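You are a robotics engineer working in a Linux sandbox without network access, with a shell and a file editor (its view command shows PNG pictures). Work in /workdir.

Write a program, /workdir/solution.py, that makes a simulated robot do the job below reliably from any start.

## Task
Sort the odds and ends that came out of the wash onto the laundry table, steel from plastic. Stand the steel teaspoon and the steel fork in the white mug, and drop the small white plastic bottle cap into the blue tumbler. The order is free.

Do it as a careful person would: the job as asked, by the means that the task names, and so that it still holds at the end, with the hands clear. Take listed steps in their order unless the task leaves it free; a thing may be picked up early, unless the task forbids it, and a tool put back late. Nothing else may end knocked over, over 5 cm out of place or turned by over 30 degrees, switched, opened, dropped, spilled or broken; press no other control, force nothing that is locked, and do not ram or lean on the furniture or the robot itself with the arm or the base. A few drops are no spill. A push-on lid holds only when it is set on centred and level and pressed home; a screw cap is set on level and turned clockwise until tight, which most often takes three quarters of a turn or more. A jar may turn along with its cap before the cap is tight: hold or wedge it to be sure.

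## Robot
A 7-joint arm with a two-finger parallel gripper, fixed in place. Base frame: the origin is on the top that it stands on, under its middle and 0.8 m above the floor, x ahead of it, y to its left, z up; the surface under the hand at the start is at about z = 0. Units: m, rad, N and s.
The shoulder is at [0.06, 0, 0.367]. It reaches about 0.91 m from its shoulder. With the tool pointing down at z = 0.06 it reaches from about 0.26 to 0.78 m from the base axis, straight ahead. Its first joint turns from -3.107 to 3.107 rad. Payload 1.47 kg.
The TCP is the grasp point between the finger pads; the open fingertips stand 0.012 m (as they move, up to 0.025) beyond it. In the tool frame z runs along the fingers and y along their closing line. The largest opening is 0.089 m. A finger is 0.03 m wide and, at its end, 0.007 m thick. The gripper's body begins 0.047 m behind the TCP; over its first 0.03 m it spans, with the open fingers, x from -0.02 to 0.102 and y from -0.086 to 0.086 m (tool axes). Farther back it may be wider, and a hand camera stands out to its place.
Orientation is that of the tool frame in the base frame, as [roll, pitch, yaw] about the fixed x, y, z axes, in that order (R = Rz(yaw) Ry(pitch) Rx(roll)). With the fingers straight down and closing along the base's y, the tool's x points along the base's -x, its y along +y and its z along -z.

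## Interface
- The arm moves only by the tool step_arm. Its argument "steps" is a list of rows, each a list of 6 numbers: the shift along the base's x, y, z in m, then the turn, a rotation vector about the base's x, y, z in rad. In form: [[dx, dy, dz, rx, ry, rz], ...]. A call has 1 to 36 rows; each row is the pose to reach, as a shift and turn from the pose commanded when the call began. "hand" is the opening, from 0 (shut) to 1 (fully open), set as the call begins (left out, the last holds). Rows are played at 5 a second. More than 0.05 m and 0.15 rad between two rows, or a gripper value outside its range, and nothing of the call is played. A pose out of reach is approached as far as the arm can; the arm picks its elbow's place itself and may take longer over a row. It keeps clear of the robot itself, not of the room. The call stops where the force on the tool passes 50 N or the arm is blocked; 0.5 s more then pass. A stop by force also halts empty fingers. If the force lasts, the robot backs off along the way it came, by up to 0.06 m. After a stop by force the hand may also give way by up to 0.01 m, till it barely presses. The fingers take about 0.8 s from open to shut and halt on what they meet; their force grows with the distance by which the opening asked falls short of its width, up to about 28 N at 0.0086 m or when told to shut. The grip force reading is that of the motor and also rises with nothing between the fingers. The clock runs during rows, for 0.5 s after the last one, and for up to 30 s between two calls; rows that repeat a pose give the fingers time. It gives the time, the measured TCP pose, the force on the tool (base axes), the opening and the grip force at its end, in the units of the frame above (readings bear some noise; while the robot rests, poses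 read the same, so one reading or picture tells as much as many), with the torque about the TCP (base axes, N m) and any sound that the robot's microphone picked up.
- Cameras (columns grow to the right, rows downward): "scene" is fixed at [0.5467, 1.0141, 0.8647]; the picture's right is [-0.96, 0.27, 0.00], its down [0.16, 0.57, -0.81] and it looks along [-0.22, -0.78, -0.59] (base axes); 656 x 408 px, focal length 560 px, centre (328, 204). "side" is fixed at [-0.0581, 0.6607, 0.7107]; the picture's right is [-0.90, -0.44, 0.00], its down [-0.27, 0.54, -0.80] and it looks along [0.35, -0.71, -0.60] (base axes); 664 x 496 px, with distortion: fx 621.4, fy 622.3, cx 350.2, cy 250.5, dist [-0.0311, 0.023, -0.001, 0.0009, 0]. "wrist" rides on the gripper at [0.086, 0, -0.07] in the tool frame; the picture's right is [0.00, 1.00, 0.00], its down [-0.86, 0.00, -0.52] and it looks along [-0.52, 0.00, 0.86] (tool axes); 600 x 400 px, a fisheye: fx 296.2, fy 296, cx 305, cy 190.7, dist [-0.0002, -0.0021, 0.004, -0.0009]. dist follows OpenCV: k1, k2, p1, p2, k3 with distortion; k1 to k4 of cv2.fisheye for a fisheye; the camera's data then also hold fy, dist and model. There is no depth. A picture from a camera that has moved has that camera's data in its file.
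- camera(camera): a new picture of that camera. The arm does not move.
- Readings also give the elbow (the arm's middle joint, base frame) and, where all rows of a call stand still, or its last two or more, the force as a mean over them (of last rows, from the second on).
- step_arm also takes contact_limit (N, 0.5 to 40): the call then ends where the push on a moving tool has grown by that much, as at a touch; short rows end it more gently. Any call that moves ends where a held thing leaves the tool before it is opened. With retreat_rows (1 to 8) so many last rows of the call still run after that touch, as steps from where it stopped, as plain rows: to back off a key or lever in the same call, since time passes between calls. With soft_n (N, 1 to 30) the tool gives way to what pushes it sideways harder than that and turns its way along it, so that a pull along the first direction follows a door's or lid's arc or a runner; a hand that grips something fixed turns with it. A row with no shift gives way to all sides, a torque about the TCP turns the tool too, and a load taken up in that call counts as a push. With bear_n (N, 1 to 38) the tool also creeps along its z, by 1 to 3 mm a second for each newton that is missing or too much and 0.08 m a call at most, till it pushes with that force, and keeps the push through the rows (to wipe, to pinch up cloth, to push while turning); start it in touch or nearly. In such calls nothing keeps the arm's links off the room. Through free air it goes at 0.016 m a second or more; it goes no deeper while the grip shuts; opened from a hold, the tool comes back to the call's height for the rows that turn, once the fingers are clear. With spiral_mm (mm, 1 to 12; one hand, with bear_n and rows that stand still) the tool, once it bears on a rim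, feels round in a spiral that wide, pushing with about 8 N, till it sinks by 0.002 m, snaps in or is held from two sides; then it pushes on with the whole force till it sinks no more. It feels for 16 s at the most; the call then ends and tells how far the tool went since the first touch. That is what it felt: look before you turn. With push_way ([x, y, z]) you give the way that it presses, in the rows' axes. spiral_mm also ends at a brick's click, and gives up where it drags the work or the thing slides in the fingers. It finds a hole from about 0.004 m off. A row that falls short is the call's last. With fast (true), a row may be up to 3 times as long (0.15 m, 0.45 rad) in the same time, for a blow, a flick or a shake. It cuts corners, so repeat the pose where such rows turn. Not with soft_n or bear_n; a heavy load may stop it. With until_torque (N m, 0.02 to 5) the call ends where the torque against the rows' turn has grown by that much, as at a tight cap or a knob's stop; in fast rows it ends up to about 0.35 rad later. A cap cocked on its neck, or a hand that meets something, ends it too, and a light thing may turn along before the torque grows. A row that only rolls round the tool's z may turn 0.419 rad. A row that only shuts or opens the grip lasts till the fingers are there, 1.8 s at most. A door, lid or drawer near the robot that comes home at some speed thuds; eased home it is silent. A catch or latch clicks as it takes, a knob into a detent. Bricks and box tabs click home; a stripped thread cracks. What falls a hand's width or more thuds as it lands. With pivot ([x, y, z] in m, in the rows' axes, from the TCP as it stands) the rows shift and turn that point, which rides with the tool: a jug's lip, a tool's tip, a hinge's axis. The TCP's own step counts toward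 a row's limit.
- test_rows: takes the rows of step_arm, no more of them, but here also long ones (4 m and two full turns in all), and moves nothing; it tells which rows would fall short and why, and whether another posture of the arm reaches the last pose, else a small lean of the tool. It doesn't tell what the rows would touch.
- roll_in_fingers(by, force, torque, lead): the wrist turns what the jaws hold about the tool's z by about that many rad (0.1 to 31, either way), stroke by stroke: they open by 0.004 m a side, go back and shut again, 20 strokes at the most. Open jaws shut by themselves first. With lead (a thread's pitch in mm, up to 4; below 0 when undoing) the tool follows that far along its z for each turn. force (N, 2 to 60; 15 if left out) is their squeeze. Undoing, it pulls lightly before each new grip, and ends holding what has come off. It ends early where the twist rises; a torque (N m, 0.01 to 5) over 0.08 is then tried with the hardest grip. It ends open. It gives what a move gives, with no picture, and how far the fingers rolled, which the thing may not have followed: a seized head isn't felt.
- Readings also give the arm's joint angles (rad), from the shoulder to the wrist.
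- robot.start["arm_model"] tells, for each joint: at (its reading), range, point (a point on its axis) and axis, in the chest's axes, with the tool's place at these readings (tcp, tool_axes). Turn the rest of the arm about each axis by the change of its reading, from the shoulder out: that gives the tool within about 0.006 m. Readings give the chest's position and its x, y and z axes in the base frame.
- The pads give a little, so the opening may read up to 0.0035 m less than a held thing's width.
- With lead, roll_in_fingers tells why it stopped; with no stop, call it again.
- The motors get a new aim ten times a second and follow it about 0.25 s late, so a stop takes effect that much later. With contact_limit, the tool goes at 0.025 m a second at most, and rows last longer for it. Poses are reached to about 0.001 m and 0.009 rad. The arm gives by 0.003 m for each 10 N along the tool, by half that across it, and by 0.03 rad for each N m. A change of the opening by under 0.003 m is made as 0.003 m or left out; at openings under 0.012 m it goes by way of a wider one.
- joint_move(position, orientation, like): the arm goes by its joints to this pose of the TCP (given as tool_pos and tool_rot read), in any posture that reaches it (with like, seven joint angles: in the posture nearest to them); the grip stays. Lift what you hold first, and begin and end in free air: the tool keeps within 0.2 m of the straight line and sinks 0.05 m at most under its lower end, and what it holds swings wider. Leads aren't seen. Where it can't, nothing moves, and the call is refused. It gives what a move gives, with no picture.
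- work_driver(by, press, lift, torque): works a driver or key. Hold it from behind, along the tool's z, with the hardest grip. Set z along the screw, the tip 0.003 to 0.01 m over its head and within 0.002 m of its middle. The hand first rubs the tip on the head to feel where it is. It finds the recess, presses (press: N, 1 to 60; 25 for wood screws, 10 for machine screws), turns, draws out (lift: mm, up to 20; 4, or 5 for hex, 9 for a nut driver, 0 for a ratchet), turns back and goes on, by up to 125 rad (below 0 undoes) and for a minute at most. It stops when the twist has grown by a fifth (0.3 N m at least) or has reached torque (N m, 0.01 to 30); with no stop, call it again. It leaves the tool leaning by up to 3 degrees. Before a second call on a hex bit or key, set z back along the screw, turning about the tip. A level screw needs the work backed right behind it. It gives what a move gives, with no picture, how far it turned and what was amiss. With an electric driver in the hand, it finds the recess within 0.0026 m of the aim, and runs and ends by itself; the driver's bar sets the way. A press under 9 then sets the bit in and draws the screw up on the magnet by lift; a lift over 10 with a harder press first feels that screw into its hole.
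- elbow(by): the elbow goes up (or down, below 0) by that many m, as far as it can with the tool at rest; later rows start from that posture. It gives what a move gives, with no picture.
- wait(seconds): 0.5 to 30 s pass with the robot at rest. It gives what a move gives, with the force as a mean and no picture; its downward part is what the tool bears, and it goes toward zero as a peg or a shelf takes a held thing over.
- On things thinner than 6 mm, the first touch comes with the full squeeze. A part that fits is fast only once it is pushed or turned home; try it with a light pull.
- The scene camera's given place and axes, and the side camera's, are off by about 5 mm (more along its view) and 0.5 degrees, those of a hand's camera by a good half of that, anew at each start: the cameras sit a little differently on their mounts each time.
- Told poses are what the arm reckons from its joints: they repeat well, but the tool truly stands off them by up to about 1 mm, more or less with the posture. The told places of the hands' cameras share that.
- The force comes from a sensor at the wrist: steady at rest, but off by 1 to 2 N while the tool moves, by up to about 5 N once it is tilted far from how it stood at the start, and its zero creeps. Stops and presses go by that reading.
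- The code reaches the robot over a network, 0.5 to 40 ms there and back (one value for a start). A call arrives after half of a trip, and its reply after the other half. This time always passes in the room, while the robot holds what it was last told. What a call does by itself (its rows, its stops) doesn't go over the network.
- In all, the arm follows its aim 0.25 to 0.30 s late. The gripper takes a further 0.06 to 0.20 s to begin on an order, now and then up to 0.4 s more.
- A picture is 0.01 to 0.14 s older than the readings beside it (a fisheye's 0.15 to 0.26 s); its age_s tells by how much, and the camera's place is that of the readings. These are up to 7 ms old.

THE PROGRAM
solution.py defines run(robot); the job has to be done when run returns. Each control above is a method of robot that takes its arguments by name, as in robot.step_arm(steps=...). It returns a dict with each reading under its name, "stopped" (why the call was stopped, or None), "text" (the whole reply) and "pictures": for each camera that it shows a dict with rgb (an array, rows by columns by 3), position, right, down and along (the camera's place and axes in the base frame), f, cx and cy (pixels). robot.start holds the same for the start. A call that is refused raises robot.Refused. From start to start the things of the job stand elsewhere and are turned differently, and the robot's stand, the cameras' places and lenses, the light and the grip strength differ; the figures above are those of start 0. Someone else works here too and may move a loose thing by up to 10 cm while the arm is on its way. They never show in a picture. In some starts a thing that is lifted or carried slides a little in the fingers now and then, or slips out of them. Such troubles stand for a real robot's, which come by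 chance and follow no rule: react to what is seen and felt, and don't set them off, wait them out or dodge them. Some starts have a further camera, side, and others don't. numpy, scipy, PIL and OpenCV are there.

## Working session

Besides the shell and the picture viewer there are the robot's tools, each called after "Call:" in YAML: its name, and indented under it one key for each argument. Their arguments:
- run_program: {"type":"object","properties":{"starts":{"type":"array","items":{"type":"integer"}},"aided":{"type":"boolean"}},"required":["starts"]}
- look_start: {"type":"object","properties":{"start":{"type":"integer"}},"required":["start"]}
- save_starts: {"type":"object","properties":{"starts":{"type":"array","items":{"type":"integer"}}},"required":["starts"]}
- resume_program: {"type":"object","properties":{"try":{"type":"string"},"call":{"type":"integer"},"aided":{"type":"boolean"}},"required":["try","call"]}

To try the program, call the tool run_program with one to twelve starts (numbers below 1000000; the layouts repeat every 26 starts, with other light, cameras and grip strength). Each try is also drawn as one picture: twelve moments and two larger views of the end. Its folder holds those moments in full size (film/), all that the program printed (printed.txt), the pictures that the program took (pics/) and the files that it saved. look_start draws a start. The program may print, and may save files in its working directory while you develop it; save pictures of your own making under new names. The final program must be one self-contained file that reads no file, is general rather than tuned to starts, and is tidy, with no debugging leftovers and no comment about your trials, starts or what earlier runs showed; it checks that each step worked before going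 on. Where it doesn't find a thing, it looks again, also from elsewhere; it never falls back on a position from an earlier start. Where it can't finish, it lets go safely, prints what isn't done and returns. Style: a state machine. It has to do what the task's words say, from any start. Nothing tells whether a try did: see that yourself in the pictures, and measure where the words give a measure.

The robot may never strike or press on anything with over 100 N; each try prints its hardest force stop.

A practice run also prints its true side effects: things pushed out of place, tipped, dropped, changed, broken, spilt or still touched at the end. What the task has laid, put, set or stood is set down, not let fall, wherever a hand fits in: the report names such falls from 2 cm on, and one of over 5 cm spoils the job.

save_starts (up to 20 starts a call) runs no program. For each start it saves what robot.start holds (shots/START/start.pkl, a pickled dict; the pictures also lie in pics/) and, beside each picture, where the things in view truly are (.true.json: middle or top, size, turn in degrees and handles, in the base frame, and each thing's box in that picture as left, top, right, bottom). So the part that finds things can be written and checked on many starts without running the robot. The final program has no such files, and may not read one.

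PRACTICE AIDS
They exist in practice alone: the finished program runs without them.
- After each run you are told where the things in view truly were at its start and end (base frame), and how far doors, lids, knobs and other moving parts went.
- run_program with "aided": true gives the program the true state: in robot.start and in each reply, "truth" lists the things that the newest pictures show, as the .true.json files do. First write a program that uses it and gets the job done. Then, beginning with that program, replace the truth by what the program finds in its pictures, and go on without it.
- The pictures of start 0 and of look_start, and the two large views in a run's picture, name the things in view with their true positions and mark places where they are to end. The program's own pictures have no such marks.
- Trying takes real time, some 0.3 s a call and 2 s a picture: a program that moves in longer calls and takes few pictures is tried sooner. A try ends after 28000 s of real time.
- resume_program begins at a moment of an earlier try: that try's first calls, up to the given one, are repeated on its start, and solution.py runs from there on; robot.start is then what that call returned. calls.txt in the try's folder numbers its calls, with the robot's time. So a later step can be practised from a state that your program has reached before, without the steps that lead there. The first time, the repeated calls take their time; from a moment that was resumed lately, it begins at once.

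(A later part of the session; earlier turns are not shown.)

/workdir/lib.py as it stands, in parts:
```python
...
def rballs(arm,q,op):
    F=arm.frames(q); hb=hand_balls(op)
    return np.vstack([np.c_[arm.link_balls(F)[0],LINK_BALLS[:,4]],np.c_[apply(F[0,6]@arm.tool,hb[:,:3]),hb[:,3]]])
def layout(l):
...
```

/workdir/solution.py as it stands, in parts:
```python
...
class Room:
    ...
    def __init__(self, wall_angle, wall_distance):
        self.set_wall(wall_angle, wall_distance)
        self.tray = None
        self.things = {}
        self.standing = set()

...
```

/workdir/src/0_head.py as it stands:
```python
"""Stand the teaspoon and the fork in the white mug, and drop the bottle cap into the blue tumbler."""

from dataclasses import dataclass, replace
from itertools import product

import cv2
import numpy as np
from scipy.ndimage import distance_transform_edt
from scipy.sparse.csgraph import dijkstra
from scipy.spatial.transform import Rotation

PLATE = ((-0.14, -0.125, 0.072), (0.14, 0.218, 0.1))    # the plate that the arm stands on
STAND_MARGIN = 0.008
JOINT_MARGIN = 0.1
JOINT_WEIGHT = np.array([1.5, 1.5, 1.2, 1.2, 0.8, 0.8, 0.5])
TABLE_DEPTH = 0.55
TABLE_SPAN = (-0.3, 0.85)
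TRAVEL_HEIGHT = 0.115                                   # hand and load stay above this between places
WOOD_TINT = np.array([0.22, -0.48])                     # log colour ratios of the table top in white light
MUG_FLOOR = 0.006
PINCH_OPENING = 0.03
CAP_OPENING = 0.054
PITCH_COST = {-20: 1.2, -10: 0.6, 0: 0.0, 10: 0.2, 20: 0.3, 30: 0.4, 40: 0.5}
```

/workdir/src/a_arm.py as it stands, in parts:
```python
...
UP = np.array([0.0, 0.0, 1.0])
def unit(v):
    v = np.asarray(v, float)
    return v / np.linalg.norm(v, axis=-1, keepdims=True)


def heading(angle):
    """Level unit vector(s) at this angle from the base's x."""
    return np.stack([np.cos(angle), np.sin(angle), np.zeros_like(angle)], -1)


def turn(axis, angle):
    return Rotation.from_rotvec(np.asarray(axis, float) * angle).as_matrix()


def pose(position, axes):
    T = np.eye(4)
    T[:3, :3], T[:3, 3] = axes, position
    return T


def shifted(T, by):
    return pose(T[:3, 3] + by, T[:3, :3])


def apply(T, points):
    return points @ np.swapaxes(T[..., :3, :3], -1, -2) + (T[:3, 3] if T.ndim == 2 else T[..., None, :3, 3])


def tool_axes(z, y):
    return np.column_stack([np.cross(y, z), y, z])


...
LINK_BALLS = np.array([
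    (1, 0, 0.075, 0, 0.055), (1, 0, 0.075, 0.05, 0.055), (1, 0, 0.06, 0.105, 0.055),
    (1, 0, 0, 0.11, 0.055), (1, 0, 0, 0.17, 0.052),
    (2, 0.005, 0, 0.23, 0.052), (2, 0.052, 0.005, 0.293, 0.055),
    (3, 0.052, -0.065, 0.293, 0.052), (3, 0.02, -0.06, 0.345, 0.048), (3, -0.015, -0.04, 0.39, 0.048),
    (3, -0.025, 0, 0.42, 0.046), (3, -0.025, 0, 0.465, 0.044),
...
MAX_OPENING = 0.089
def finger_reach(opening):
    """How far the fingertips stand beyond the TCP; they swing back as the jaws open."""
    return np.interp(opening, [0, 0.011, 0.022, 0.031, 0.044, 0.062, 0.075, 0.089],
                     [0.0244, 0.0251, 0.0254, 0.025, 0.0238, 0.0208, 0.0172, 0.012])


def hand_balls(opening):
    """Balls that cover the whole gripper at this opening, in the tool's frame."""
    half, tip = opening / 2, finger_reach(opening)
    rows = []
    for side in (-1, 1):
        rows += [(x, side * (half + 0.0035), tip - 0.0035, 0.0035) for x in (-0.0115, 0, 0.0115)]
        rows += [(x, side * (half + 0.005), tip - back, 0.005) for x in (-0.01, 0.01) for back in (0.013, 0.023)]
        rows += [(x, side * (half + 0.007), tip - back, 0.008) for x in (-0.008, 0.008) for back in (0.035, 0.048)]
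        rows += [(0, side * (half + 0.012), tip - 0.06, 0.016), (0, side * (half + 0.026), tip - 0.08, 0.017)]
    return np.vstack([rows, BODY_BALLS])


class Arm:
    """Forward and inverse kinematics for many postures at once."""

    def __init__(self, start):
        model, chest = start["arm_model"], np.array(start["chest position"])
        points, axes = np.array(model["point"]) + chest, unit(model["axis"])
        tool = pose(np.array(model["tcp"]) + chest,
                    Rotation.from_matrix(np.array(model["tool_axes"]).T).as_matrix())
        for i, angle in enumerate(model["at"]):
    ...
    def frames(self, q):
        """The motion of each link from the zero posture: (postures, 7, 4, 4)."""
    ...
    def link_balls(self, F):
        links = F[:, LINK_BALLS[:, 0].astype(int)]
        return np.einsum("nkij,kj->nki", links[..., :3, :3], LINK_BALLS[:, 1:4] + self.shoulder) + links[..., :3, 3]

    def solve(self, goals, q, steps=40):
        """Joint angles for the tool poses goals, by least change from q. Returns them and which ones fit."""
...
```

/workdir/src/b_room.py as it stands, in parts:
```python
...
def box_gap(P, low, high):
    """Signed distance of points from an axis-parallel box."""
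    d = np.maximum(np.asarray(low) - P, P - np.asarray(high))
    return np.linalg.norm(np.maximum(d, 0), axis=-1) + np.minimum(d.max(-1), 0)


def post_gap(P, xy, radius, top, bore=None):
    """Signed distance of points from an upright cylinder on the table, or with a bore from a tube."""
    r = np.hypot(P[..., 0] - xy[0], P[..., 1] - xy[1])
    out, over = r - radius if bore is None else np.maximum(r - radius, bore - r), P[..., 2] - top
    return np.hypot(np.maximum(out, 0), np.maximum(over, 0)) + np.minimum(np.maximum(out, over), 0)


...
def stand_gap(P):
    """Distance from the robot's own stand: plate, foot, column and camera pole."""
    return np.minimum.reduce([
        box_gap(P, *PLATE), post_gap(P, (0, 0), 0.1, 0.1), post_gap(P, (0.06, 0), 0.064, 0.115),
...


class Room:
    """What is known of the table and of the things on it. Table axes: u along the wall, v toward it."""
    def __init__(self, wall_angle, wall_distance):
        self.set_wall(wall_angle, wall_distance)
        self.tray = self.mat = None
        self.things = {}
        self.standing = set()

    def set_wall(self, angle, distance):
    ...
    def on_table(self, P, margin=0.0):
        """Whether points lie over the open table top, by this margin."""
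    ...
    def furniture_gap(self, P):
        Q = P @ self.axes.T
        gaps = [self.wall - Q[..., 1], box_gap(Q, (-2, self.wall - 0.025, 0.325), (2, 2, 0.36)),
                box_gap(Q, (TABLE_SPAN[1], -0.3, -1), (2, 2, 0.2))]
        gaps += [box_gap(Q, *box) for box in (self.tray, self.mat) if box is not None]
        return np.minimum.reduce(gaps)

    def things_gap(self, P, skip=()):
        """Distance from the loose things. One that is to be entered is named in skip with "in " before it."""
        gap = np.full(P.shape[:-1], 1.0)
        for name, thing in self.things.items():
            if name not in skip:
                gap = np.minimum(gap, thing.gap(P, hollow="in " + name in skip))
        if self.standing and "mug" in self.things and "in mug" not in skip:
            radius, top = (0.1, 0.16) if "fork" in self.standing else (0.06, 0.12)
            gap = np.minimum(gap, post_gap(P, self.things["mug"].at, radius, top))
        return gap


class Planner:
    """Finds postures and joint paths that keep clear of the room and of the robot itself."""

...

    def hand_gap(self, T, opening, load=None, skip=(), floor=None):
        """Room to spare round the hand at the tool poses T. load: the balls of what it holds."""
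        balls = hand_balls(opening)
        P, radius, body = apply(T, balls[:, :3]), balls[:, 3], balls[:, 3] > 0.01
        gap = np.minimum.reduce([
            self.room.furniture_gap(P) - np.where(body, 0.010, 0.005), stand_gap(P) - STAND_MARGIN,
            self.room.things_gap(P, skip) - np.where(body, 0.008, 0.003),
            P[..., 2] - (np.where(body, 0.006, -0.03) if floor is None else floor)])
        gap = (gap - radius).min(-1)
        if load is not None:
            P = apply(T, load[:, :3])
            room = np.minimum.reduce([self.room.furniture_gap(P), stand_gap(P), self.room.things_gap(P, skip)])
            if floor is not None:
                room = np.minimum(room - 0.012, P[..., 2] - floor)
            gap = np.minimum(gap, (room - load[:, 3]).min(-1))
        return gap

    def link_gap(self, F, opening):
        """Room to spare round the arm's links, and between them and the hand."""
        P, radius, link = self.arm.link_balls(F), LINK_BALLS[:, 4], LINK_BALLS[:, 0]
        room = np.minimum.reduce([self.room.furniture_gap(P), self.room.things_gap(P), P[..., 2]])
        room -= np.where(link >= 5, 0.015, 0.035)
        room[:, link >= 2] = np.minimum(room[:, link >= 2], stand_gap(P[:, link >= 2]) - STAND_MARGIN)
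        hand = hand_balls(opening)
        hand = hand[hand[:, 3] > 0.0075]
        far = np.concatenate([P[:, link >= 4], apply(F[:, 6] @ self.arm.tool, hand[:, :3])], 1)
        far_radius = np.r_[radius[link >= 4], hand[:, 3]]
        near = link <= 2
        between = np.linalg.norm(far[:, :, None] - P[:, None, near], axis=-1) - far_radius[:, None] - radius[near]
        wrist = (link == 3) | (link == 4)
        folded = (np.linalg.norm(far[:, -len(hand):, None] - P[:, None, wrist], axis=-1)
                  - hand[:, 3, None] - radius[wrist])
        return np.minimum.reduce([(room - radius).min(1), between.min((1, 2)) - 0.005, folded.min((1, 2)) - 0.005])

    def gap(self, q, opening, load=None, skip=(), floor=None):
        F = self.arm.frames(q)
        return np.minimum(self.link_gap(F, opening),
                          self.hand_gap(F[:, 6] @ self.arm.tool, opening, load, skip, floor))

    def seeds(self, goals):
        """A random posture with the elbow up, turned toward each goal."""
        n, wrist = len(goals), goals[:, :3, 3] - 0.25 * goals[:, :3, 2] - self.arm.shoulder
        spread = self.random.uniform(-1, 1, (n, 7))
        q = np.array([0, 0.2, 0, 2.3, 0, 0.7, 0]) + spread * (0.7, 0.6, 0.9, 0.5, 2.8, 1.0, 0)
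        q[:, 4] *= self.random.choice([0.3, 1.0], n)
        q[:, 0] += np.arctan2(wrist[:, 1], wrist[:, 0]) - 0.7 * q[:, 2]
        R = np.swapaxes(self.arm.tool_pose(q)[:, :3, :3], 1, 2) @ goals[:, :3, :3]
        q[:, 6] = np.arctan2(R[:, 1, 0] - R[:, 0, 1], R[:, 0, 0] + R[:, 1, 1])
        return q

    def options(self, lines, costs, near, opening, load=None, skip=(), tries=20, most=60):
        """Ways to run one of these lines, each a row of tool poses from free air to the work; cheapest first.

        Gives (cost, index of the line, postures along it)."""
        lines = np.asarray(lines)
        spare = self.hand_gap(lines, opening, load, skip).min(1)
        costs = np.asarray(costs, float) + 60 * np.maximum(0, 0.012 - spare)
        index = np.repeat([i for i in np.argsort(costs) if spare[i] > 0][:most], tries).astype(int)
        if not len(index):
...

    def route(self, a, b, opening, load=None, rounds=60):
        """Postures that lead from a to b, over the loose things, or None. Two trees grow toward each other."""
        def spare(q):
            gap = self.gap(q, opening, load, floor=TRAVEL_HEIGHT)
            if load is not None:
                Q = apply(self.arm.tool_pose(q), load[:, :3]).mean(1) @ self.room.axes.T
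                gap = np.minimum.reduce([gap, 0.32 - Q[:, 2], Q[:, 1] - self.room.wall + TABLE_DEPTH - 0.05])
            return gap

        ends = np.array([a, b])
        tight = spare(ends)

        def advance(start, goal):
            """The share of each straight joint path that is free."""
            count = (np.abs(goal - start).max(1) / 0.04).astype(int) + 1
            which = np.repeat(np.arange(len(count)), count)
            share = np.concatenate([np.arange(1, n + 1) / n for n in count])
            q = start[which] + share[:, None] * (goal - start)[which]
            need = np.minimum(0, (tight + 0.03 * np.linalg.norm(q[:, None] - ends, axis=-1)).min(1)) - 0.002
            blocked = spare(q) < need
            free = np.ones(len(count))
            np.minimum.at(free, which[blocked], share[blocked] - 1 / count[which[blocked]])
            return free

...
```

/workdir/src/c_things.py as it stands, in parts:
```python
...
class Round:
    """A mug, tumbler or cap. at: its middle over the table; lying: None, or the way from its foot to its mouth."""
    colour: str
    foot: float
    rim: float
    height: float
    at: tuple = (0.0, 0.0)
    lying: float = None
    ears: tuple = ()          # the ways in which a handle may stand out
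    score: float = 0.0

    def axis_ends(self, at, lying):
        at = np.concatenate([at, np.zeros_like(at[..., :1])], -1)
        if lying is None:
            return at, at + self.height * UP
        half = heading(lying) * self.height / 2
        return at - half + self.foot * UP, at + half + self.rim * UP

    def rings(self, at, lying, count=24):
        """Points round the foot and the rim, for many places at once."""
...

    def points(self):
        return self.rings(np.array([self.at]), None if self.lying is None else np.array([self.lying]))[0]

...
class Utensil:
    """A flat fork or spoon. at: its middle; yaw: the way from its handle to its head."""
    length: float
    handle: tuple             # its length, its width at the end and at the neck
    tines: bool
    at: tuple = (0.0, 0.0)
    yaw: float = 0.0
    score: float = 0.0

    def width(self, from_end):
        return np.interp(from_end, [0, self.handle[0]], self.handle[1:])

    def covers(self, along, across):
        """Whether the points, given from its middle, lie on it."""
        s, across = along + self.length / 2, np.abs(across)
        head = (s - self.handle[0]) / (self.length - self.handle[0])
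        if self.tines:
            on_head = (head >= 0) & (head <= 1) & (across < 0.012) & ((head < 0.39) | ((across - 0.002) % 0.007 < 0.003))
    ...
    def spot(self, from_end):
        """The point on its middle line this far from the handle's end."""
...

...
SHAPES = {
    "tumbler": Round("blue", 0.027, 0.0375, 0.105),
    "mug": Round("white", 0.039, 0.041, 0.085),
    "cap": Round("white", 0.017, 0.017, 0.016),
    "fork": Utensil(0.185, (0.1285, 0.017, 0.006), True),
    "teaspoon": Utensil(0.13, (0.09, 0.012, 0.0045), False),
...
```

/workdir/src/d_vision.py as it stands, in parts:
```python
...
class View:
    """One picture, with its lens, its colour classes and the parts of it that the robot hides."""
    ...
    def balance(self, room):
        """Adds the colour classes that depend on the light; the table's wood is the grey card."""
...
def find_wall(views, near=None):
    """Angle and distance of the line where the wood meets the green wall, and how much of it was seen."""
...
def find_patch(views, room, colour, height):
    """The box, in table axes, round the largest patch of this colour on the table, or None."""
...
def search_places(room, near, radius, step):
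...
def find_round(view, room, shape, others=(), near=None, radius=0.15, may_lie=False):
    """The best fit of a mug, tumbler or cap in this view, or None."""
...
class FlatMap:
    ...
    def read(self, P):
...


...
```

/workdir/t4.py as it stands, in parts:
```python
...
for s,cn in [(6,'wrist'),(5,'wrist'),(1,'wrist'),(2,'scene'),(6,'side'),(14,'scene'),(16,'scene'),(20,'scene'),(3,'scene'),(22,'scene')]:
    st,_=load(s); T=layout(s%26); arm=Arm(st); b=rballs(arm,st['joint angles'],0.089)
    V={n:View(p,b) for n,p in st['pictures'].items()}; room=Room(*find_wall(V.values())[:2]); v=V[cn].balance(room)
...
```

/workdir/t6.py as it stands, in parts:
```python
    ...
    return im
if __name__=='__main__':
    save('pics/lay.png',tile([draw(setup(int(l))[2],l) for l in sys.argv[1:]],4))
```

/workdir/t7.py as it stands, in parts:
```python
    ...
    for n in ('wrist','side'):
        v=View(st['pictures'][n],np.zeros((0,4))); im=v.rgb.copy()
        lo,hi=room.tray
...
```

View /workdir/pics/a.png

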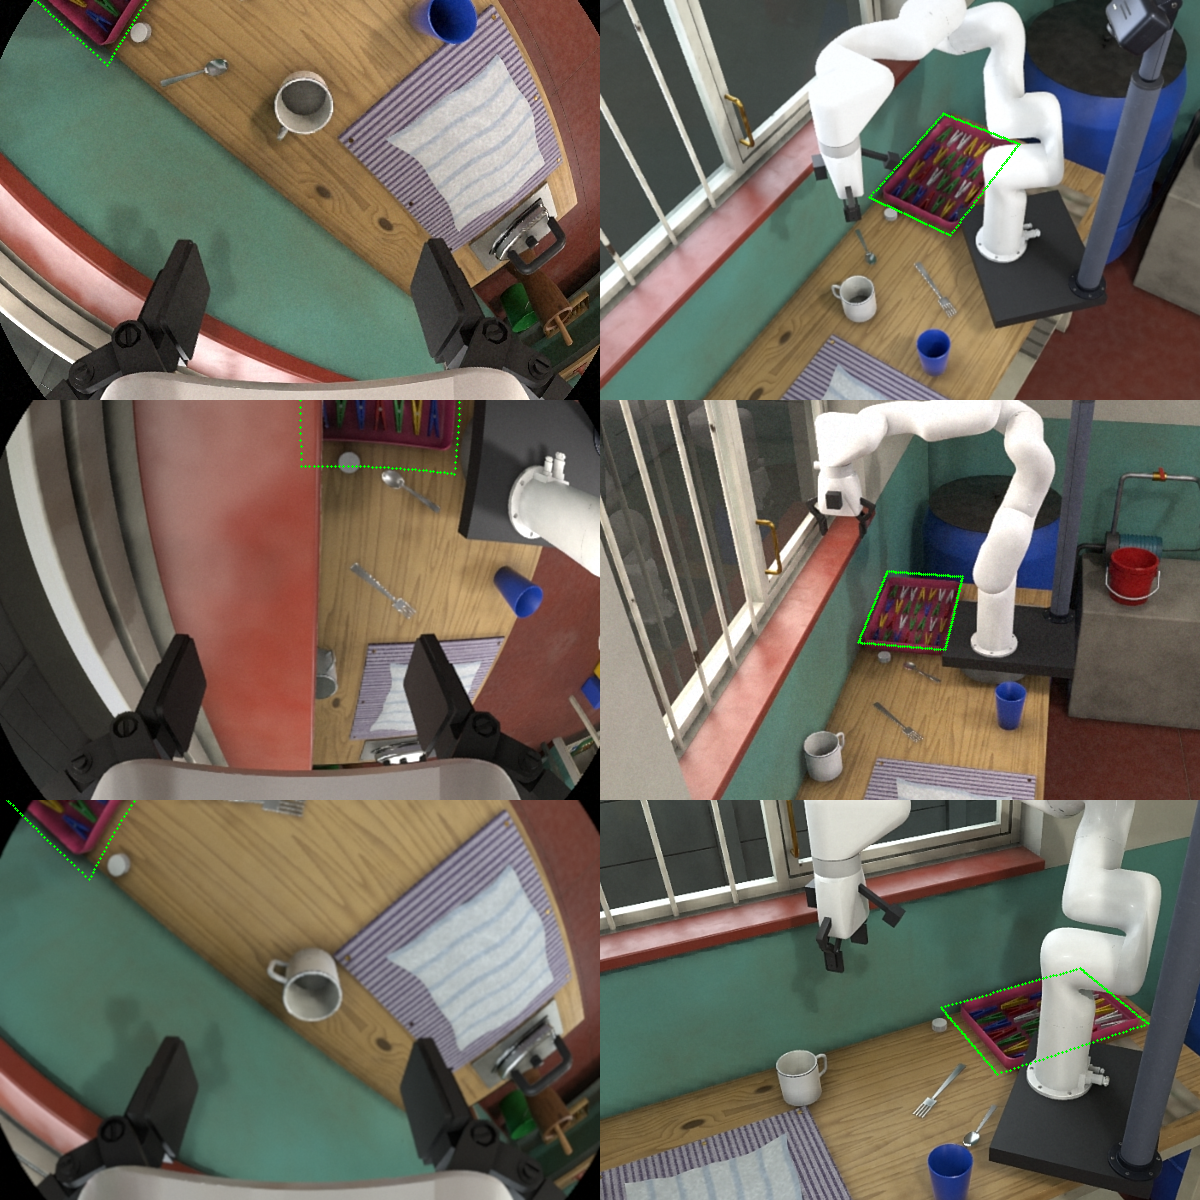

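```bash
cd /workdir
python - <<'E'
import re
p='/workdir/src/b_room.py'; s=open(p).read()
s=s.replace("self.tray = self.mat = None","self.tray = None")
s=s.replace("""        gaps += [box_gap(Q, *box) for box in (self.tray, self.mat) if box is not None]
        return np.minimum.reduce(gaps)
""","""        return np.minimum.reduce(gaps if self.tray is None else gaps + [box_gap(Q, *self.tray)])
""")
s=s.replace("""        self.standing = set()
""","""        self.standing = {}        # the utensils in the mug, with the way in which each leans
""")
s=s.replace('''            gap = np.minimum(gap, post_gap(P, self.things["mug"].at, radius, top))
        return gap
''','''            gap = np.minimum(gap, post_gap(P, self.things["mug"].at, radius, top))
        return gap

    def gap(self, P, skip=()):
        return np.minimum.reduce([self.furniture_gap(P), stand_gap(P), self.things_gap(P, skip)])
''')
a=s.index("    def hand_gap("); b=s.index("    def link_gap(")
s=s[:a]+'''    def hand_gap(self, T, opening, load=None, skip=(), berth=0.0):
        """Room to spare round the hand at the tool poses T. load: the balls of what it holds, given this berth."""
        balls = hand_balls(opening)
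        P, radius, body = apply(T, balls[:, :3]), balls[:, 3], balls[:, 3] > 0.01
        gap = np.minimum.reduce([
            self.room.furniture_gap(P) - np.where(body, 0.010, 0.004), stand_gap(P) - STAND_MARGIN,
            self.room.things_gap(P, skip) - np.where(body, 0.008, 0.003), P[..., 2] - np.where(body, 0.006, -0.03)])
        gap = (gap - radius).min(-1)
        if load is not None:
            gap = np.minimum(gap, (self.room.gap(apply(T, load[:, :3]), skip) - load[:, 3] - berth).min(-1))
        return gap

'''+s[b:]
a=s.index("    def gap(self, q, opening"); b=s.index("    def seeds(")
s=s[:a]+'''    def travel_gaps(self, q, opening, load):
        """Each kind of room to spare that a posture on the way must have: (postures, kinds)."""
        F = self.arm.frames(q)
        T = F[:, 6] @ self.arm.tool
        gaps = [self.link_gap(F, opening), self.hand_gap(T, opening, load, berth=0.012),
                lowest(T, opening, load) - TRAVEL_HEIGHT,
                (self.arm.link_balls(F)[..., 2] - LINK_BALLS[:, 4]).min(1) - TRAVEL_HEIGHT]
        if load is not None:
            Q = apply(T, load[:, :3]).mean(1) @ self.room.axes.T
            gaps += [CARRY_CEILING - Q[:, 2], Q[:, 1] - self.room.wall + TABLE_DEPTH - 0.05]
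        return np.stack(gaps, 1)

'''+s[b:]
a=s.index("    def options("); b=s.index("    def route(")
s=s[:a]+'''    def options(self, lines, costs, near, opening, load=None, skip=(), tries=16, batch=60):
        """Ways to run one of these lines, each a row of tool poses from free air to the work; cheap ones first.

        Yields the index of the line and the postures along it."""
        if not len(lines):
            return
        lines = np.asarray(lines)
        spare = self.hand_gap(lines, opening, load, skip).min(1)
        costs = np.asarray(costs, float) + 60 * np.maximum(0, 0.012 - spare)
        clear = [i for i in np.argsort(costs) if spare[i] > 0]
        for first in range(0, min(len(clear), 8 * batch), batch):
            index = np.repeat(clear[first:first + batch], tries)
            seeds = self.seeds(lines[index, -1])
            seeds[::tries] = near
            path, ok, spare = self.follow(lines[index], seeds, opening)
            index, path, spare = index[ok], path[ok], spare[ok]
            slack = np.minimum(path - self.arm.low, self.arm.high - path).min((1, 2), initial=1)
            cost = (costs[index] + 25 * np.maximum(0, 0.03 - spare) + 2 * np.maximum(0, 0.25 - slack)
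                    + 0.12 * np.linalg.norm(path[:, 0] - near, axis=1) + 0.4 * np.abs(path[:, 0] - path[:, -1]).max(1)
                    + 0.15 * np.abs(path[:, -1, 2]) + 0.08 * np.abs(path[:, -1, 4]))
            order = np.argsort(cost)
            for i in order[np.sort(np.unique(index[order], return_index=True)[1])]:
                yield index[i], path[i]

    def follow(self, lines, seeds, opening):
        """The postures along each line, solved from its end backward; which lines work; their links' spare room."""
        path = np.repeat(seeds[:, None], lines.shape[1] + 1, 1)
        ok, spare = np.ones(len(lines), bool), np.ones(len(lines))
        for step in reversed(range(lines.shape[1])):
            if ok.any():
                last = step == lines.shape[1] - 1
                q, fits = self.arm.solve(lines[ok, step], path[ok, step + 1], 40 if last else 8)
                path[ok, step] = q
                spare[ok] = np.minimum(spare[ok], self.link_gap(self.arm.frames(q), opening))
                ok[ok] = fits & (spare[ok] > 0) & (last | (np.abs(q - path[ok, step + 1]).max(1) < 0.45))
        return path[:, :-1], ok, spare

'''+s[b:]
a=s.index("        def spare(q):"); b=s.index("        def advance(")
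s=s[:a]+'''        ends = np.array([a, b])
        tight = self.travel_gaps(ends, opening, load)

'''+s[b:]
s=s.replace("""            need = np.minimum(0, (tight + 0.03 * np.linalg.norm(q[:, None] - ends, axis=-1)).min(1)) - 0.002
            blocked = spare(q) < need
""","""            # An end that lies in a tight place may be left, with more room step by step.
            need = (tight + 0.03 * np.linalg.norm(q[:, None] - ends, axis=-1, keepdims=True)).min(1)
            blocked = (self.travel_gaps(q, opening, load) < np.minimum(0, need) - 0.002).any(1)
""")
open(p,'w').write(s)

p='/workdir/src/a_arm.py'; s=open(p).read()
s=s.replace('''class Arm:''','''def lowest(T, opening, load=None):
    """The height of the lowest point of the hand and of its load, at one tool pose or many."""
    balls = hand_balls(opening) if load is None else np.vstack([hand_balls(opening), load])
    return (apply(T, balls[:, :3])[..., 2] - balls[:, 3]).min(-1)


class Arm:''').replace("def hand_balls(opening):","@lru_cache\ndef hand_balls(opening):")
open(p,'w').write(s)

p='/workdir/src/0_head.py'; s=open(p).read()
s=s.replace("from itertools import product","from functools import lru_cache\nfrom itertools import islice, product")
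s=s.replace("WOOD_TINT","CARRY_CEILING = 0.32\nWOOD_TINT")
s=s[:s.index("PITCH_COST")]
open(p,'w').write(s)

p='/workdir/src/c_things.py'; s=open(p).read()
s=s.replace("""    ears: tuple = ()          # the ways in which a handle may stand out
    score: float = 0.0
""","""    ears: tuple = ()          # the ways in which a handle may stand out
    score: float = 0.0
    error: float = 0.0        # how far off its place may be
""").replace("""    yaw: float = 0.0
    score: float = 0.0
""","""    yaw: float = 0.0
    score: float = 0.0
    error: float = 0.0
""")
s=s.replace('''    def points(self):
        side =''','''    def turned(self, angle, from_end):
        """The same utensil, turned about this spot."""
        at = self.spot(from_end) + (self.length / 2 - from_end) * heading(self.yaw + angle)
        return replace(self, at=tuple(at[:2]), yaw=self.yaw + angle)

    def points(self):
        side =''')
open(p,'w').write(s)
E
cat > src/e_plans.py <<'E'
# ---------------------------------------------------------------- ways to look, take and put
# A line is a row of tool poses that leads from free air to the work.

WRIST_CAMERA = np.array([0.086, 0.0, -0.07])     # its place in the tool's frame
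WRIST_AIM = np.array([-0.37, 0.0, 0.93])         # a line of sight that passes well clear of the fingers
ACROSS = np.array([0.0, 1.0, 0.0])               # the jaws' closing line in the tool's frame
FINGER_HALF_WIDTH = 0.015
HOVER = 0.015                                    # the last stretch of a line is upright and this long


@dataclass
class Hold:
    """A thing in the hand: how it lies once the jaws have shut on it, the line that leads there, and its width."""
    thing: object
    line: list
    width: float

    def in_tool(self, points):
        return apply(np.linalg.inv(self.line[-1]), points)

    @property
    def spine(self):
        """The thing's upper and lower end, as it is to stand, in the tool's frame; the jaws have centred it."""
        if isinstance(self.thing, Utensil):
            ends = self.thing.spot([0, self.thing.length])
        else:
            ends = np.array(self.thing.axis_ends(np.array(self.thing.at), self.thing.lying)[::-1])
        return self.in_tool(ends) * (1, 0, 1)

    @property
    def balls(self):
        top, bottom = self.spine
        if isinstance(self.thing, Utensil):
            line = np.linspace(top, bottom + 0.004 * unit(top - bottom), 12)
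            head = np.vstack([line[-3:] + y * ACROSS for y in (-0.008, 0.008)])
            return np.c_[np.vstack([line, head]), np.full(18, 0.004)]
        rings = self.in_tool(self.thing.points())
        rings[:, 1] -= rings[:, 1].mean()
        return np.c_[rings[::2], np.full(len(rings) // 2, 0.001)]

    def pose_for(self, bottom_at, way, lean=0.0):
        """The tool's pose that has the thing's lower end at this place and leans it along way, off the wrist."""
        top, bottom = self.spine
        up, ahead = unit(top - bottom), heading(way)
        side = np.cross(UP, ahead) * np.sign(np.cross(up, UP)[1])
        R = tool_axes(UP * np.cos(lean) + ahead * np.sin(lean), side) @ tool_axes(up, ACROSS).T
        return pose(bottom_at - R @ bottom, R)


def approach(T, opening, way=UP, load=None):
    """The line that comes down along way from the travel height to the pose T."""
    rise = max(0.02, TRAVEL_HEIGHT + 0.004 - HOVER - lowest(T, opening, load))
    return [shifted(T, HOVER * UP + way / way[2] * rise * share) for share in (1, 0.7, 0.4, 0.2, 0)] + [T]


def pinch_pose(point, way, pitch, flip, opening):
    """The fingertips round this point on the table, pointing along way by pitch. flip: the camera is behind."""
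    ahead = heading(way)
    R = tool_axes(ahead * np.sin(pitch) - UP * np.cos(pitch), heading(way + np.pi / 2) * (1 if flip else -1))
    corner = -FINGER_HALF_WIDTH * np.sign(R[2, 0]) if abs(pitch) > 0.05 else 0.0
    return pose(np.array([point[0], point[1], 0.0]) - R @ (corner, 0, finger_reach(opening)), R)


def holds_at(T, thing, width, opening, cost, room, name):
    """The holds, with their costs, that come to the pose T by a way along which the thing can also be lifted."""
    ways = [UP] if T[2, 2] < -0.98 else [UP, -T[:3, 2]]
    if stand_gap(thing.points() + 0.08 * UP).min() < 0.012:
        ways.append(UP + unit(T[:3, 3] * (1, 1, 0)))
    for extra, way in enumerate(ways):
        line = approach(T, opening, way)
        swept = thing.points() + np.array([p[:3, 3] - T[:3, 3] for p in line])[:, None]
        gaps = room.gap(swept, (name,)).min(1)
        if gaps.min() >= min(gaps[-1], 0.006) - 0.001:
            yield Hold(thing, line, width), cost + 0.1 * extra


def utensil_holds(room, name, spots, skews, pitches):
    """Pinches across a utensil. With a skew the jaws turn it on the table as they shut."""
    utensil = room.things[name]
    before = room.gap(utensil.points(), (name,)).min()
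    for from_end, skew in product(spots, np.radians(skews)):
        turned = utensil.turned(skew, from_end)
        halfway = utensil.turned(skew / 2, from_end)
        if room.gap(np.vstack([turned.points(), halfway.points()]), (name,)).min() < min(before, 0.004):
            continue
        for degrees, flip in product(pitches, (False, True)):
            T = pinch_pose(utensil.spot(from_end), turned.yaw, np.radians(degrees), flip, PINCH_OPENING)
            if degrees == 0:
                T = shifted(T, 0.006 * heading(turned.yaw))
            cost = 12 * abs(from_end - spots[0]) + 2.5 * abs(skew) + np.interp(degrees, (-50, 0, 50), (2.5, 0, 0.8))
            yield from holds_at(T, turned, utensil.width(from_end), PINCH_OPENING, cost, room, name)


def handle_holds(room, name):
    """Holds near the handle's end, from which the utensil can be stood in the mug."""
    spots = np.r_[0.012, np.arange(0.006, room.things[name].length - 0.095, 0.011)]
    return utensil_holds(room, name, spots, (0,), (-10, 0, 10, 20, 30, 40))


def shifting_holds(room, name):
    """Holds anywhere on the handle, good for laying the utensil where there is more room."""
    spots = np.arange(room.things[name].handle[0] - 0.02, 0.005, -0.016)
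    return utensil_holds(room, name, spots, (0, 15, -15, 30, -30, 45, -45), (-45, -30, -15, 0, 15, 30, 45))


def cap_holds(room, name):
    cap = room.things[name]
    for way, degrees in product(np.radians(np.arange(0, 360, 15)), (0, 12, 24, 36, 48, -12, -24)):
        pitch = np.radians(degrees)
        T = pinch_pose(cap.at, way, pitch, False, 2 * cap.rim)
        T = shifted(T, 0.003 * UP + heading(way) * np.clip(-0.04 * pitch, -0.009, 0.009))
        yield from holds_at(T, cap, 2 * cap.rim, CAP_OPENING, 0.012 * abs(degrees), room, name)


def lying_holds(room, name):
    """Holds across a lying tumbler, near its mouth, with the fingers pointing toward its foot."""
    tumbler = room.things[name]
    foot, mouth = tumbler.axis_ends(np.array(tumbler.at), tumbler.lying)
    for degrees, flip, from_mouth in product((0, 15, 30, 45), (False, True), (0.032, 0.045)):
        R = pinch_pose((0, 0), tumbler.lying + np.pi, np.radians(degrees), flip, MAX_OPENING)[:3, :3]
        T = pose(mouth + unit(foot - mouth) * from_mouth - R @ (0, 0, 0.005), R)
        if np.linalg.norm(T[:3, 3] - 0.047 * R[:, 2] - (mouth + tumbler.rim * UP)) > 0.012:
            width = 2 * np.interp(from_mouth - FINGER_HALF_WIDTH, (0, tumbler.height), (tumbler.rim, tumbler.foot))
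            yield from holds_at(T, tumbler, width, MAX_OPENING, 0.015 * (45 - degrees), room, name)


def into_mug(hold, room):
    """Lines, with their costs, that lower the held utensil into the mug, leaning as it will rest there."""
    mug, load = room.things["mug"], hold.balls
    for way, degrees in product(np.radians(np.arange(0, 360, 15)), (28, 20, 10)):
        lean = np.radians(degrees)
        foot = np.r_[mug.at, MUG_FLOOR] - heading(way) * min(0.02, 0.04 * np.tan(lean))
        T = hold.pose_for(foot, way, lean)
        mouth = np.r_[mug.at, mug.height] - foot
        above = approach(shifted(T, mouth), hold.width, UP, load)[0]
        crossing = sum(0.5 * (1 - np.cos(way - other)) for other in room.standing.values())
        yield [above] + [shifted(T, mouth * share) for share in (1, 0.6, 0.2, 0)], 0.02 * (28 - degrees) + crossing


def over_tumbler(hold, room):
    """Lines that bring the held cap down to the tumbler's mouth."""
    tumbler, middle, load = room.things["tumbler"], hold.spine.mean(0), hold.balls
    for way, degrees in product(np.radians(np.arange(0, 360, 20)), (0, 15, 30, 45, -15)):
        R = pinch_pose((0, 0), way, np.radians(degrees), False, hold.width)[:3, :3]
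        T = pose(np.r_[tumbler.at, 0] - R @ middle, R)
        T = shifted(T, UP * (tumbler.height + 0.005 - lowest(T, CAP_OPENING, load)))
        yield approach(T, hold.width, UP, load)[::5], 0.012 * abs(degrees)


def upright_on_table(hold, room):
    """Lines that set the held tumbler on its foot, close to where it lay."""
    load = hold.balls
    for shift in [np.zeros(3), *(0.025 * heading(np.arange(6) * np.pi / 3))]:
        foot = np.r_[hold.thing.at, 0] + shift
        if room.on_table(foot, hold.thing.rim):
            for way in np.radians(np.arange(0, 360, 20)):
                yield approach(hold.pose_for(foot, way), hold.width, UP, load), 20 * np.linalg.norm(shift)


def onto_free_place(hold, room, bare):
    """Lines that lay the held utensil where its handle has room round it. bare tells where the table is bare."""
    old, load, places = hold.thing, hold.balls, []
    for end, yaw in product(search_places(room, old.at, 0.25, 0.03), old.yaw + np.radians(np.arange(-90, 91, 30))):
        new = replace(old, at=tuple(end + heading(yaw)[:2] * old.length / 2), yaw=yaw)
        points, end = new.points(), new.spot(0.01)
        if room.on_table(points, 0.03).all() and room.gap(np.vstack([points, points + 0.08 * UP])).min() > 0.02:
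            space = room.gap(end + np.outer((0.08, 0.12, 0.33), UP)).min()
            cost = (30 * max(0, 0.13 - space) + 20 * max(0, 0.26 - np.linalg.norm(end[:2] - (0.06, 0)))
                    + 3 * np.linalg.norm(new.middle - old.middle) + 0.2 * abs(yaw - old.yaw))
            places.append((cost, new))
    for cost, new in sorted(places, key=lambda place: place[0])[:300]:
        if bare(new.points()):
            R = turn(UP, new.yaw - old.yaw)
            T = pose(new.middle - R @ old.middle, R) @ hold.line[-1]
            yield approach(T, hold.width, UP, load), cost


def viewpoints(room, target, distance, slants, ways, load=None):
    """Tool poses, as lines of one, from which the hand's camera has the target in plain sight."""
    for slant, way in product(np.radians(slants), ways):
        sight = -UP * np.cos(slant) - heading(way) * np.sin(slant)
        ray = target - np.outer(np.arange(0.04, distance, 0.02), sight)
        if (slant == 0 and way != ways[0]) or room.gap(ray, ("in mug", "in tumbler")).min() < 0.005:
            continue
        for roll in np.radians(np.arange(0, 360, 30)):
            R = tool_axes(sight, unit(np.cross(sight, heading(roll)))) @ tool_axes(unit(WRIST_AIM), ACROSS).T
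            T = pose(target - distance * sight - R @ WRIST_CAMERA, R)
            if lowest(T, PINCH_OPENING, load) > TRAVEL_HEIGHT:
                yield [T], 0.7 * slant + 0.4 * (1 + R[2, 2])
E
cat > t5.py <<'E'
from lib import *
import pickle,time,sys
from multiprocessing import Pool
def setup(l):
    st,_=load(l); arm=Arm(st); b=rballs(arm,st['joint angles'],0.089)
    V={n:View(p,b) for n,p in st['pictures'].items()}; room=Room(*find_wall(V.values())[:2])
    for v in V.values(): v.balance(room)
    lo,hi=find_patch(V.values(),room,'pink',0.035); room.tray=(np.array(lo)+(0,0.008,0),np.array(hi)-(0.018,0,0)); room.things=layout(l)
    if 'mug' not in room.things: room.things['mug']=find_round(V['side'],room,SHAPES['mug'])
    return st,arm,room,Planner(arm,room)
def desc(T): return 't%d'%np.degrees(np.arccos(-T[2,2]))
def opts(pl,cands,q,op,load=None,skip=()):
    cands=list(cands)
    if not cands: return
    X,C=zip(*cands); L=[x.line if isinstance(x,Hold) else x for x in X]
    for i,p in pl.options(L,C,q,op,load,skip): yield X[i],p,C[i]
def one(l):
    st,arm,room,pl=setup(l); out=f'{l}:'; q0=np.array([room.angle+0.9,0,0,2.3,0,0.8,0]); th=room.things; t0=time.time()
    if th['tumbler'].lying is not None:
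        h,p,c=next(opts(pl,lying_holds(room,'tumbler'),q0,0.089,skip=('tumbler',)))
        L,_,_=next(opts(pl,upright_on_table(h,room),q0,0.089,h.balls,('tumbler',)))
        out+=f' right {desc(h.line[-1])} {desc(L[-1])}'; th['tumbler']=replace(th['tumbler'],lying=None)
    o=next(opts(pl,cap_holds(room,'cap'),q0,CAP_OPENING,skip=('cap',)),None)
    if o:
        h=o[0]; th.pop('cap'); o2=next(opts(pl,over_tumbler(h,room),q0,0.046,h.balls,('in tumbler',)),None)
        out+=f' cap {desc(h.line[-1])}/'+(f'{desc(o2[0][-1])}' if o2 else 'NONE')
    else: out+=' cap NONE'
    def hd(h,u):
        T=h.line[-1]; a=heading(h.thing.yaw)
        return f'p{np.degrees(np.arcsin(T[:3,2]@a)):.0f}{"B" if T[:3,0]@a>0 else "A"} k{np.degrees(h.thing.yaw-u.yaw):.0f} w={h.width*1000:.1f}'
    for n in('teaspoon','fork'):
        out+=f' | {n[:4]}'
        for rnd in range(2):
            u=th[n]; res=None
            for h,p,c in islice(opts(pl,handle_holds(room,n),q0,PINCH_OPENING,skip=(n,)),8):
                o2=next(opts(pl,into_mug(h,room),p[0],PINCH_OPENING,h.balls,('in mug',n)),None)
                if o2:
                    th.pop(n); res=f' {hd(h,u)} ins {desc(o2[0][-1])} c{o2[2]:.1f} r{int(pl.route(p[0],o2[1][0],0.012,h.balls) is not None)}'; break
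            if res: out+=res; break
            o=next(opts(pl,shifting_holds(room,n),q0,PINCH_OPENING,skip=(n,)),None)
            if not o: out+=' NOSHIFT'; break
            h=o[0]; th.pop(n); o2=next(opts(pl,onto_free_place(h,room,lambda P:(P@room.axes.T)[:,0].max()<0.42),o[1][0],PINCH_OPENING,h.balls),None)
            if not o2: out+=' NOPLACE'; break
            M=o2[0][-1]@np.linalg.inv(h.line[-1]); th[n]=replace(u,at=tuple(apply(M,h.thing.middle)[:2]),yaw=h.thing.yaw+np.arctan2(M[1,0],M[0,0]))
            out+=f' SHIFT({hd(h,u)} c{o2[2]:.1f})'
        room.standing[n]=0.0
    return out+f' {time.time()-t0:.0f}s'
if __name__=='__main__':
    for o in Pool(2).map(one,[int(a) for a in sys.argv[1:]] or range(26)): print(o)
E
OMP_NUM_THREADS=1 python t5.py
```

```text
0: cap t11/t0 | teas SHIFT(p0B k0 w=6.2 c0.8) p0B k0 w=11.0 ins t70 c0.2 r1 | fork p0B k0 w=10.8 ins t70 c0.2 r1 5s
1: cap t24/t14 | teas p0B k0 w=10.6 ins t80 c0.4 r1 | fork p20A k0 w=16.5 ins t60 c0.4 r1 2s
2: cap t48/t14 | teas p0A k0 w=11.0 ins t70 c0.2 r1 | fork p30A k0 w=16.5 ins t32 c0.0 r1 3s
3: right t29 t54 cap t24/t0 | teas p0B k0 w=9.7 ins t70 c0.2 r1 | fork p0A k0 w=16.0 ins t80 c0.5 r1 3s
4: cap t11/t14 | teas p10B k0 w=10.6 ins t60 c0.2 r1 | fork SHIFT(p30A k30 w=7.7 c0.3) p0A k0 w=16.0 ins t70 c0.2 r1 4s
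5: cap t0/t14 | teas p10B k0 w=9.7 ins t51 c0.0 r1 | fork p0A k0 w=16.0 ins t70 c0.3 r1 3s
6: cap t24/t0 | teas p0A k0 w=10.6 ins t70 c0.2 r1 | fork p0A k0 w=16.0 ins t80 c0.4 r1 3s
7: cap t11/t0 | teas SHIFT(p0B k0 w=6.2 c1.1) p0B k0 w=11.0 ins t70 c0.2 r1 | fork SHIFT(p0B k0 w=7.7 c0.8) p0B k0 w=16.0 ins t70 c0.2 r1 7s
8: cap t0/t14 | teas p0B k0 w=11.0 ins t70 c0.2 r1 | fork p10B k0 w=16.5 ins t60 c0.2 r1 3s
9: cap t11/t0 | teas p30A k0 w=11.0 ins t40 c0.2 r1 | fork p10B k0 w=16.0 ins t60 c0.2 r1 3s
10: cap t11/t0 | teas SHIFT(p0B k0 w=6.2 c1.1) p0B k0 w=11.0 ins t70 c0.2 r1 | fork p0B k0 w=16.0 ins t70 c0.3 r1 4s
11: cap t48/t0 | teas SHIFT(p-15B k0 w=6.2 c0.9) p0A k0 w=11.0 ins t70 c0.2 r1 | fork p30A k0 w=16.0 ins t31 c0.1 r1 4s
12: cap t0/t0 | teas SHIFT(p-15B k-15 w=6.2 c1.7) p10B k0 w=11.0 ins t60 c0.2 r1 | fork p20A k0 w=16.0 ins t42 c0.0 r1 4s
13: cap t11/t0 | teas p0B k0 w=9.7 ins t70 c0.2 r1 | fork p10A k0 w=16.0 ins t52 c0.0 r1 2s
14: cap t11/t0 | teas p20A k0 w=11.0 ins t41 c0.0 r1 | fork p10B k0 w=14.6 ins t52 c0.0 r1 3s
15: cap t48/t0 | teas SHIFT(p30B k45 w=6.2 c0.7) p0A k0 w=11.0 ins t70 c0.2 r1 | fork p0B k0 w=16.5 ins t62 c0.1 r1 4s
16: cap t24/t0 | teas p0A k0 w=11.0 ins t70 c0.2 r1 | fork p-10A k0 w=13.7 ins t72 c0.2 r1 3s
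17: cap t48/t14 | teas SHIFT(p0B k0 w=6.2 c0.4) p0B k0 w=11.0 ins t70 c0.2 r1 | fork p20A k0 w=16.0 ins t59 c0.9 r1 5s
18: cap t0/t0 | teas p0B k0 w=11.0 ins t80 c0.4 r1 | fork p0B k0 w=11.8 ins t80 c0.4 r1 3s
19: cap t24/t14 | teas p0A k0 w=11.0 ins t70 c0.2 r1 | fork p0A k0 w=16.0 ins t70 c0.5 r1 2s
20: cap t0/t14 | teas p-10B k0 w=9.7 ins t80 c0.2 r1 | fork p0A k0 w=16.0 ins t70 c0.2 r1 3s
21: cap t11/t0 | teas p0B k0 w=11.0 ins t70 c0.2 r1 | fork p40A k0 w=16.5 ins t40 c0.4 r1 2s
22: cap t11/t0 | teas p0B k0 w=9.7 ins t70 c0.2 r1 | fork p10A k0 w=16.5 ins t59 c0.2 r1 2s
23: cap t48/t14 | teas SHIFT(p-15B k0 w=6.2 c1.1) p0A k0 w=11.0 ins t80 c0.4 r1 | fork p0A k0 w=16.0 ins t80 c0.6 r1 4s
24: cap t24/t0 | teas p0B k0 w=9.7 ins t70 c0.2 r1 | fork p10B k0 w=16.0 ins t52 c0.4 r1 4s
25: cap t11/t0 | teas p30A k0 w=11.0 ins t31 c0.0 r1 | fork p10B k0 w=11.8 ins t52 c0.1 r1 3s
```

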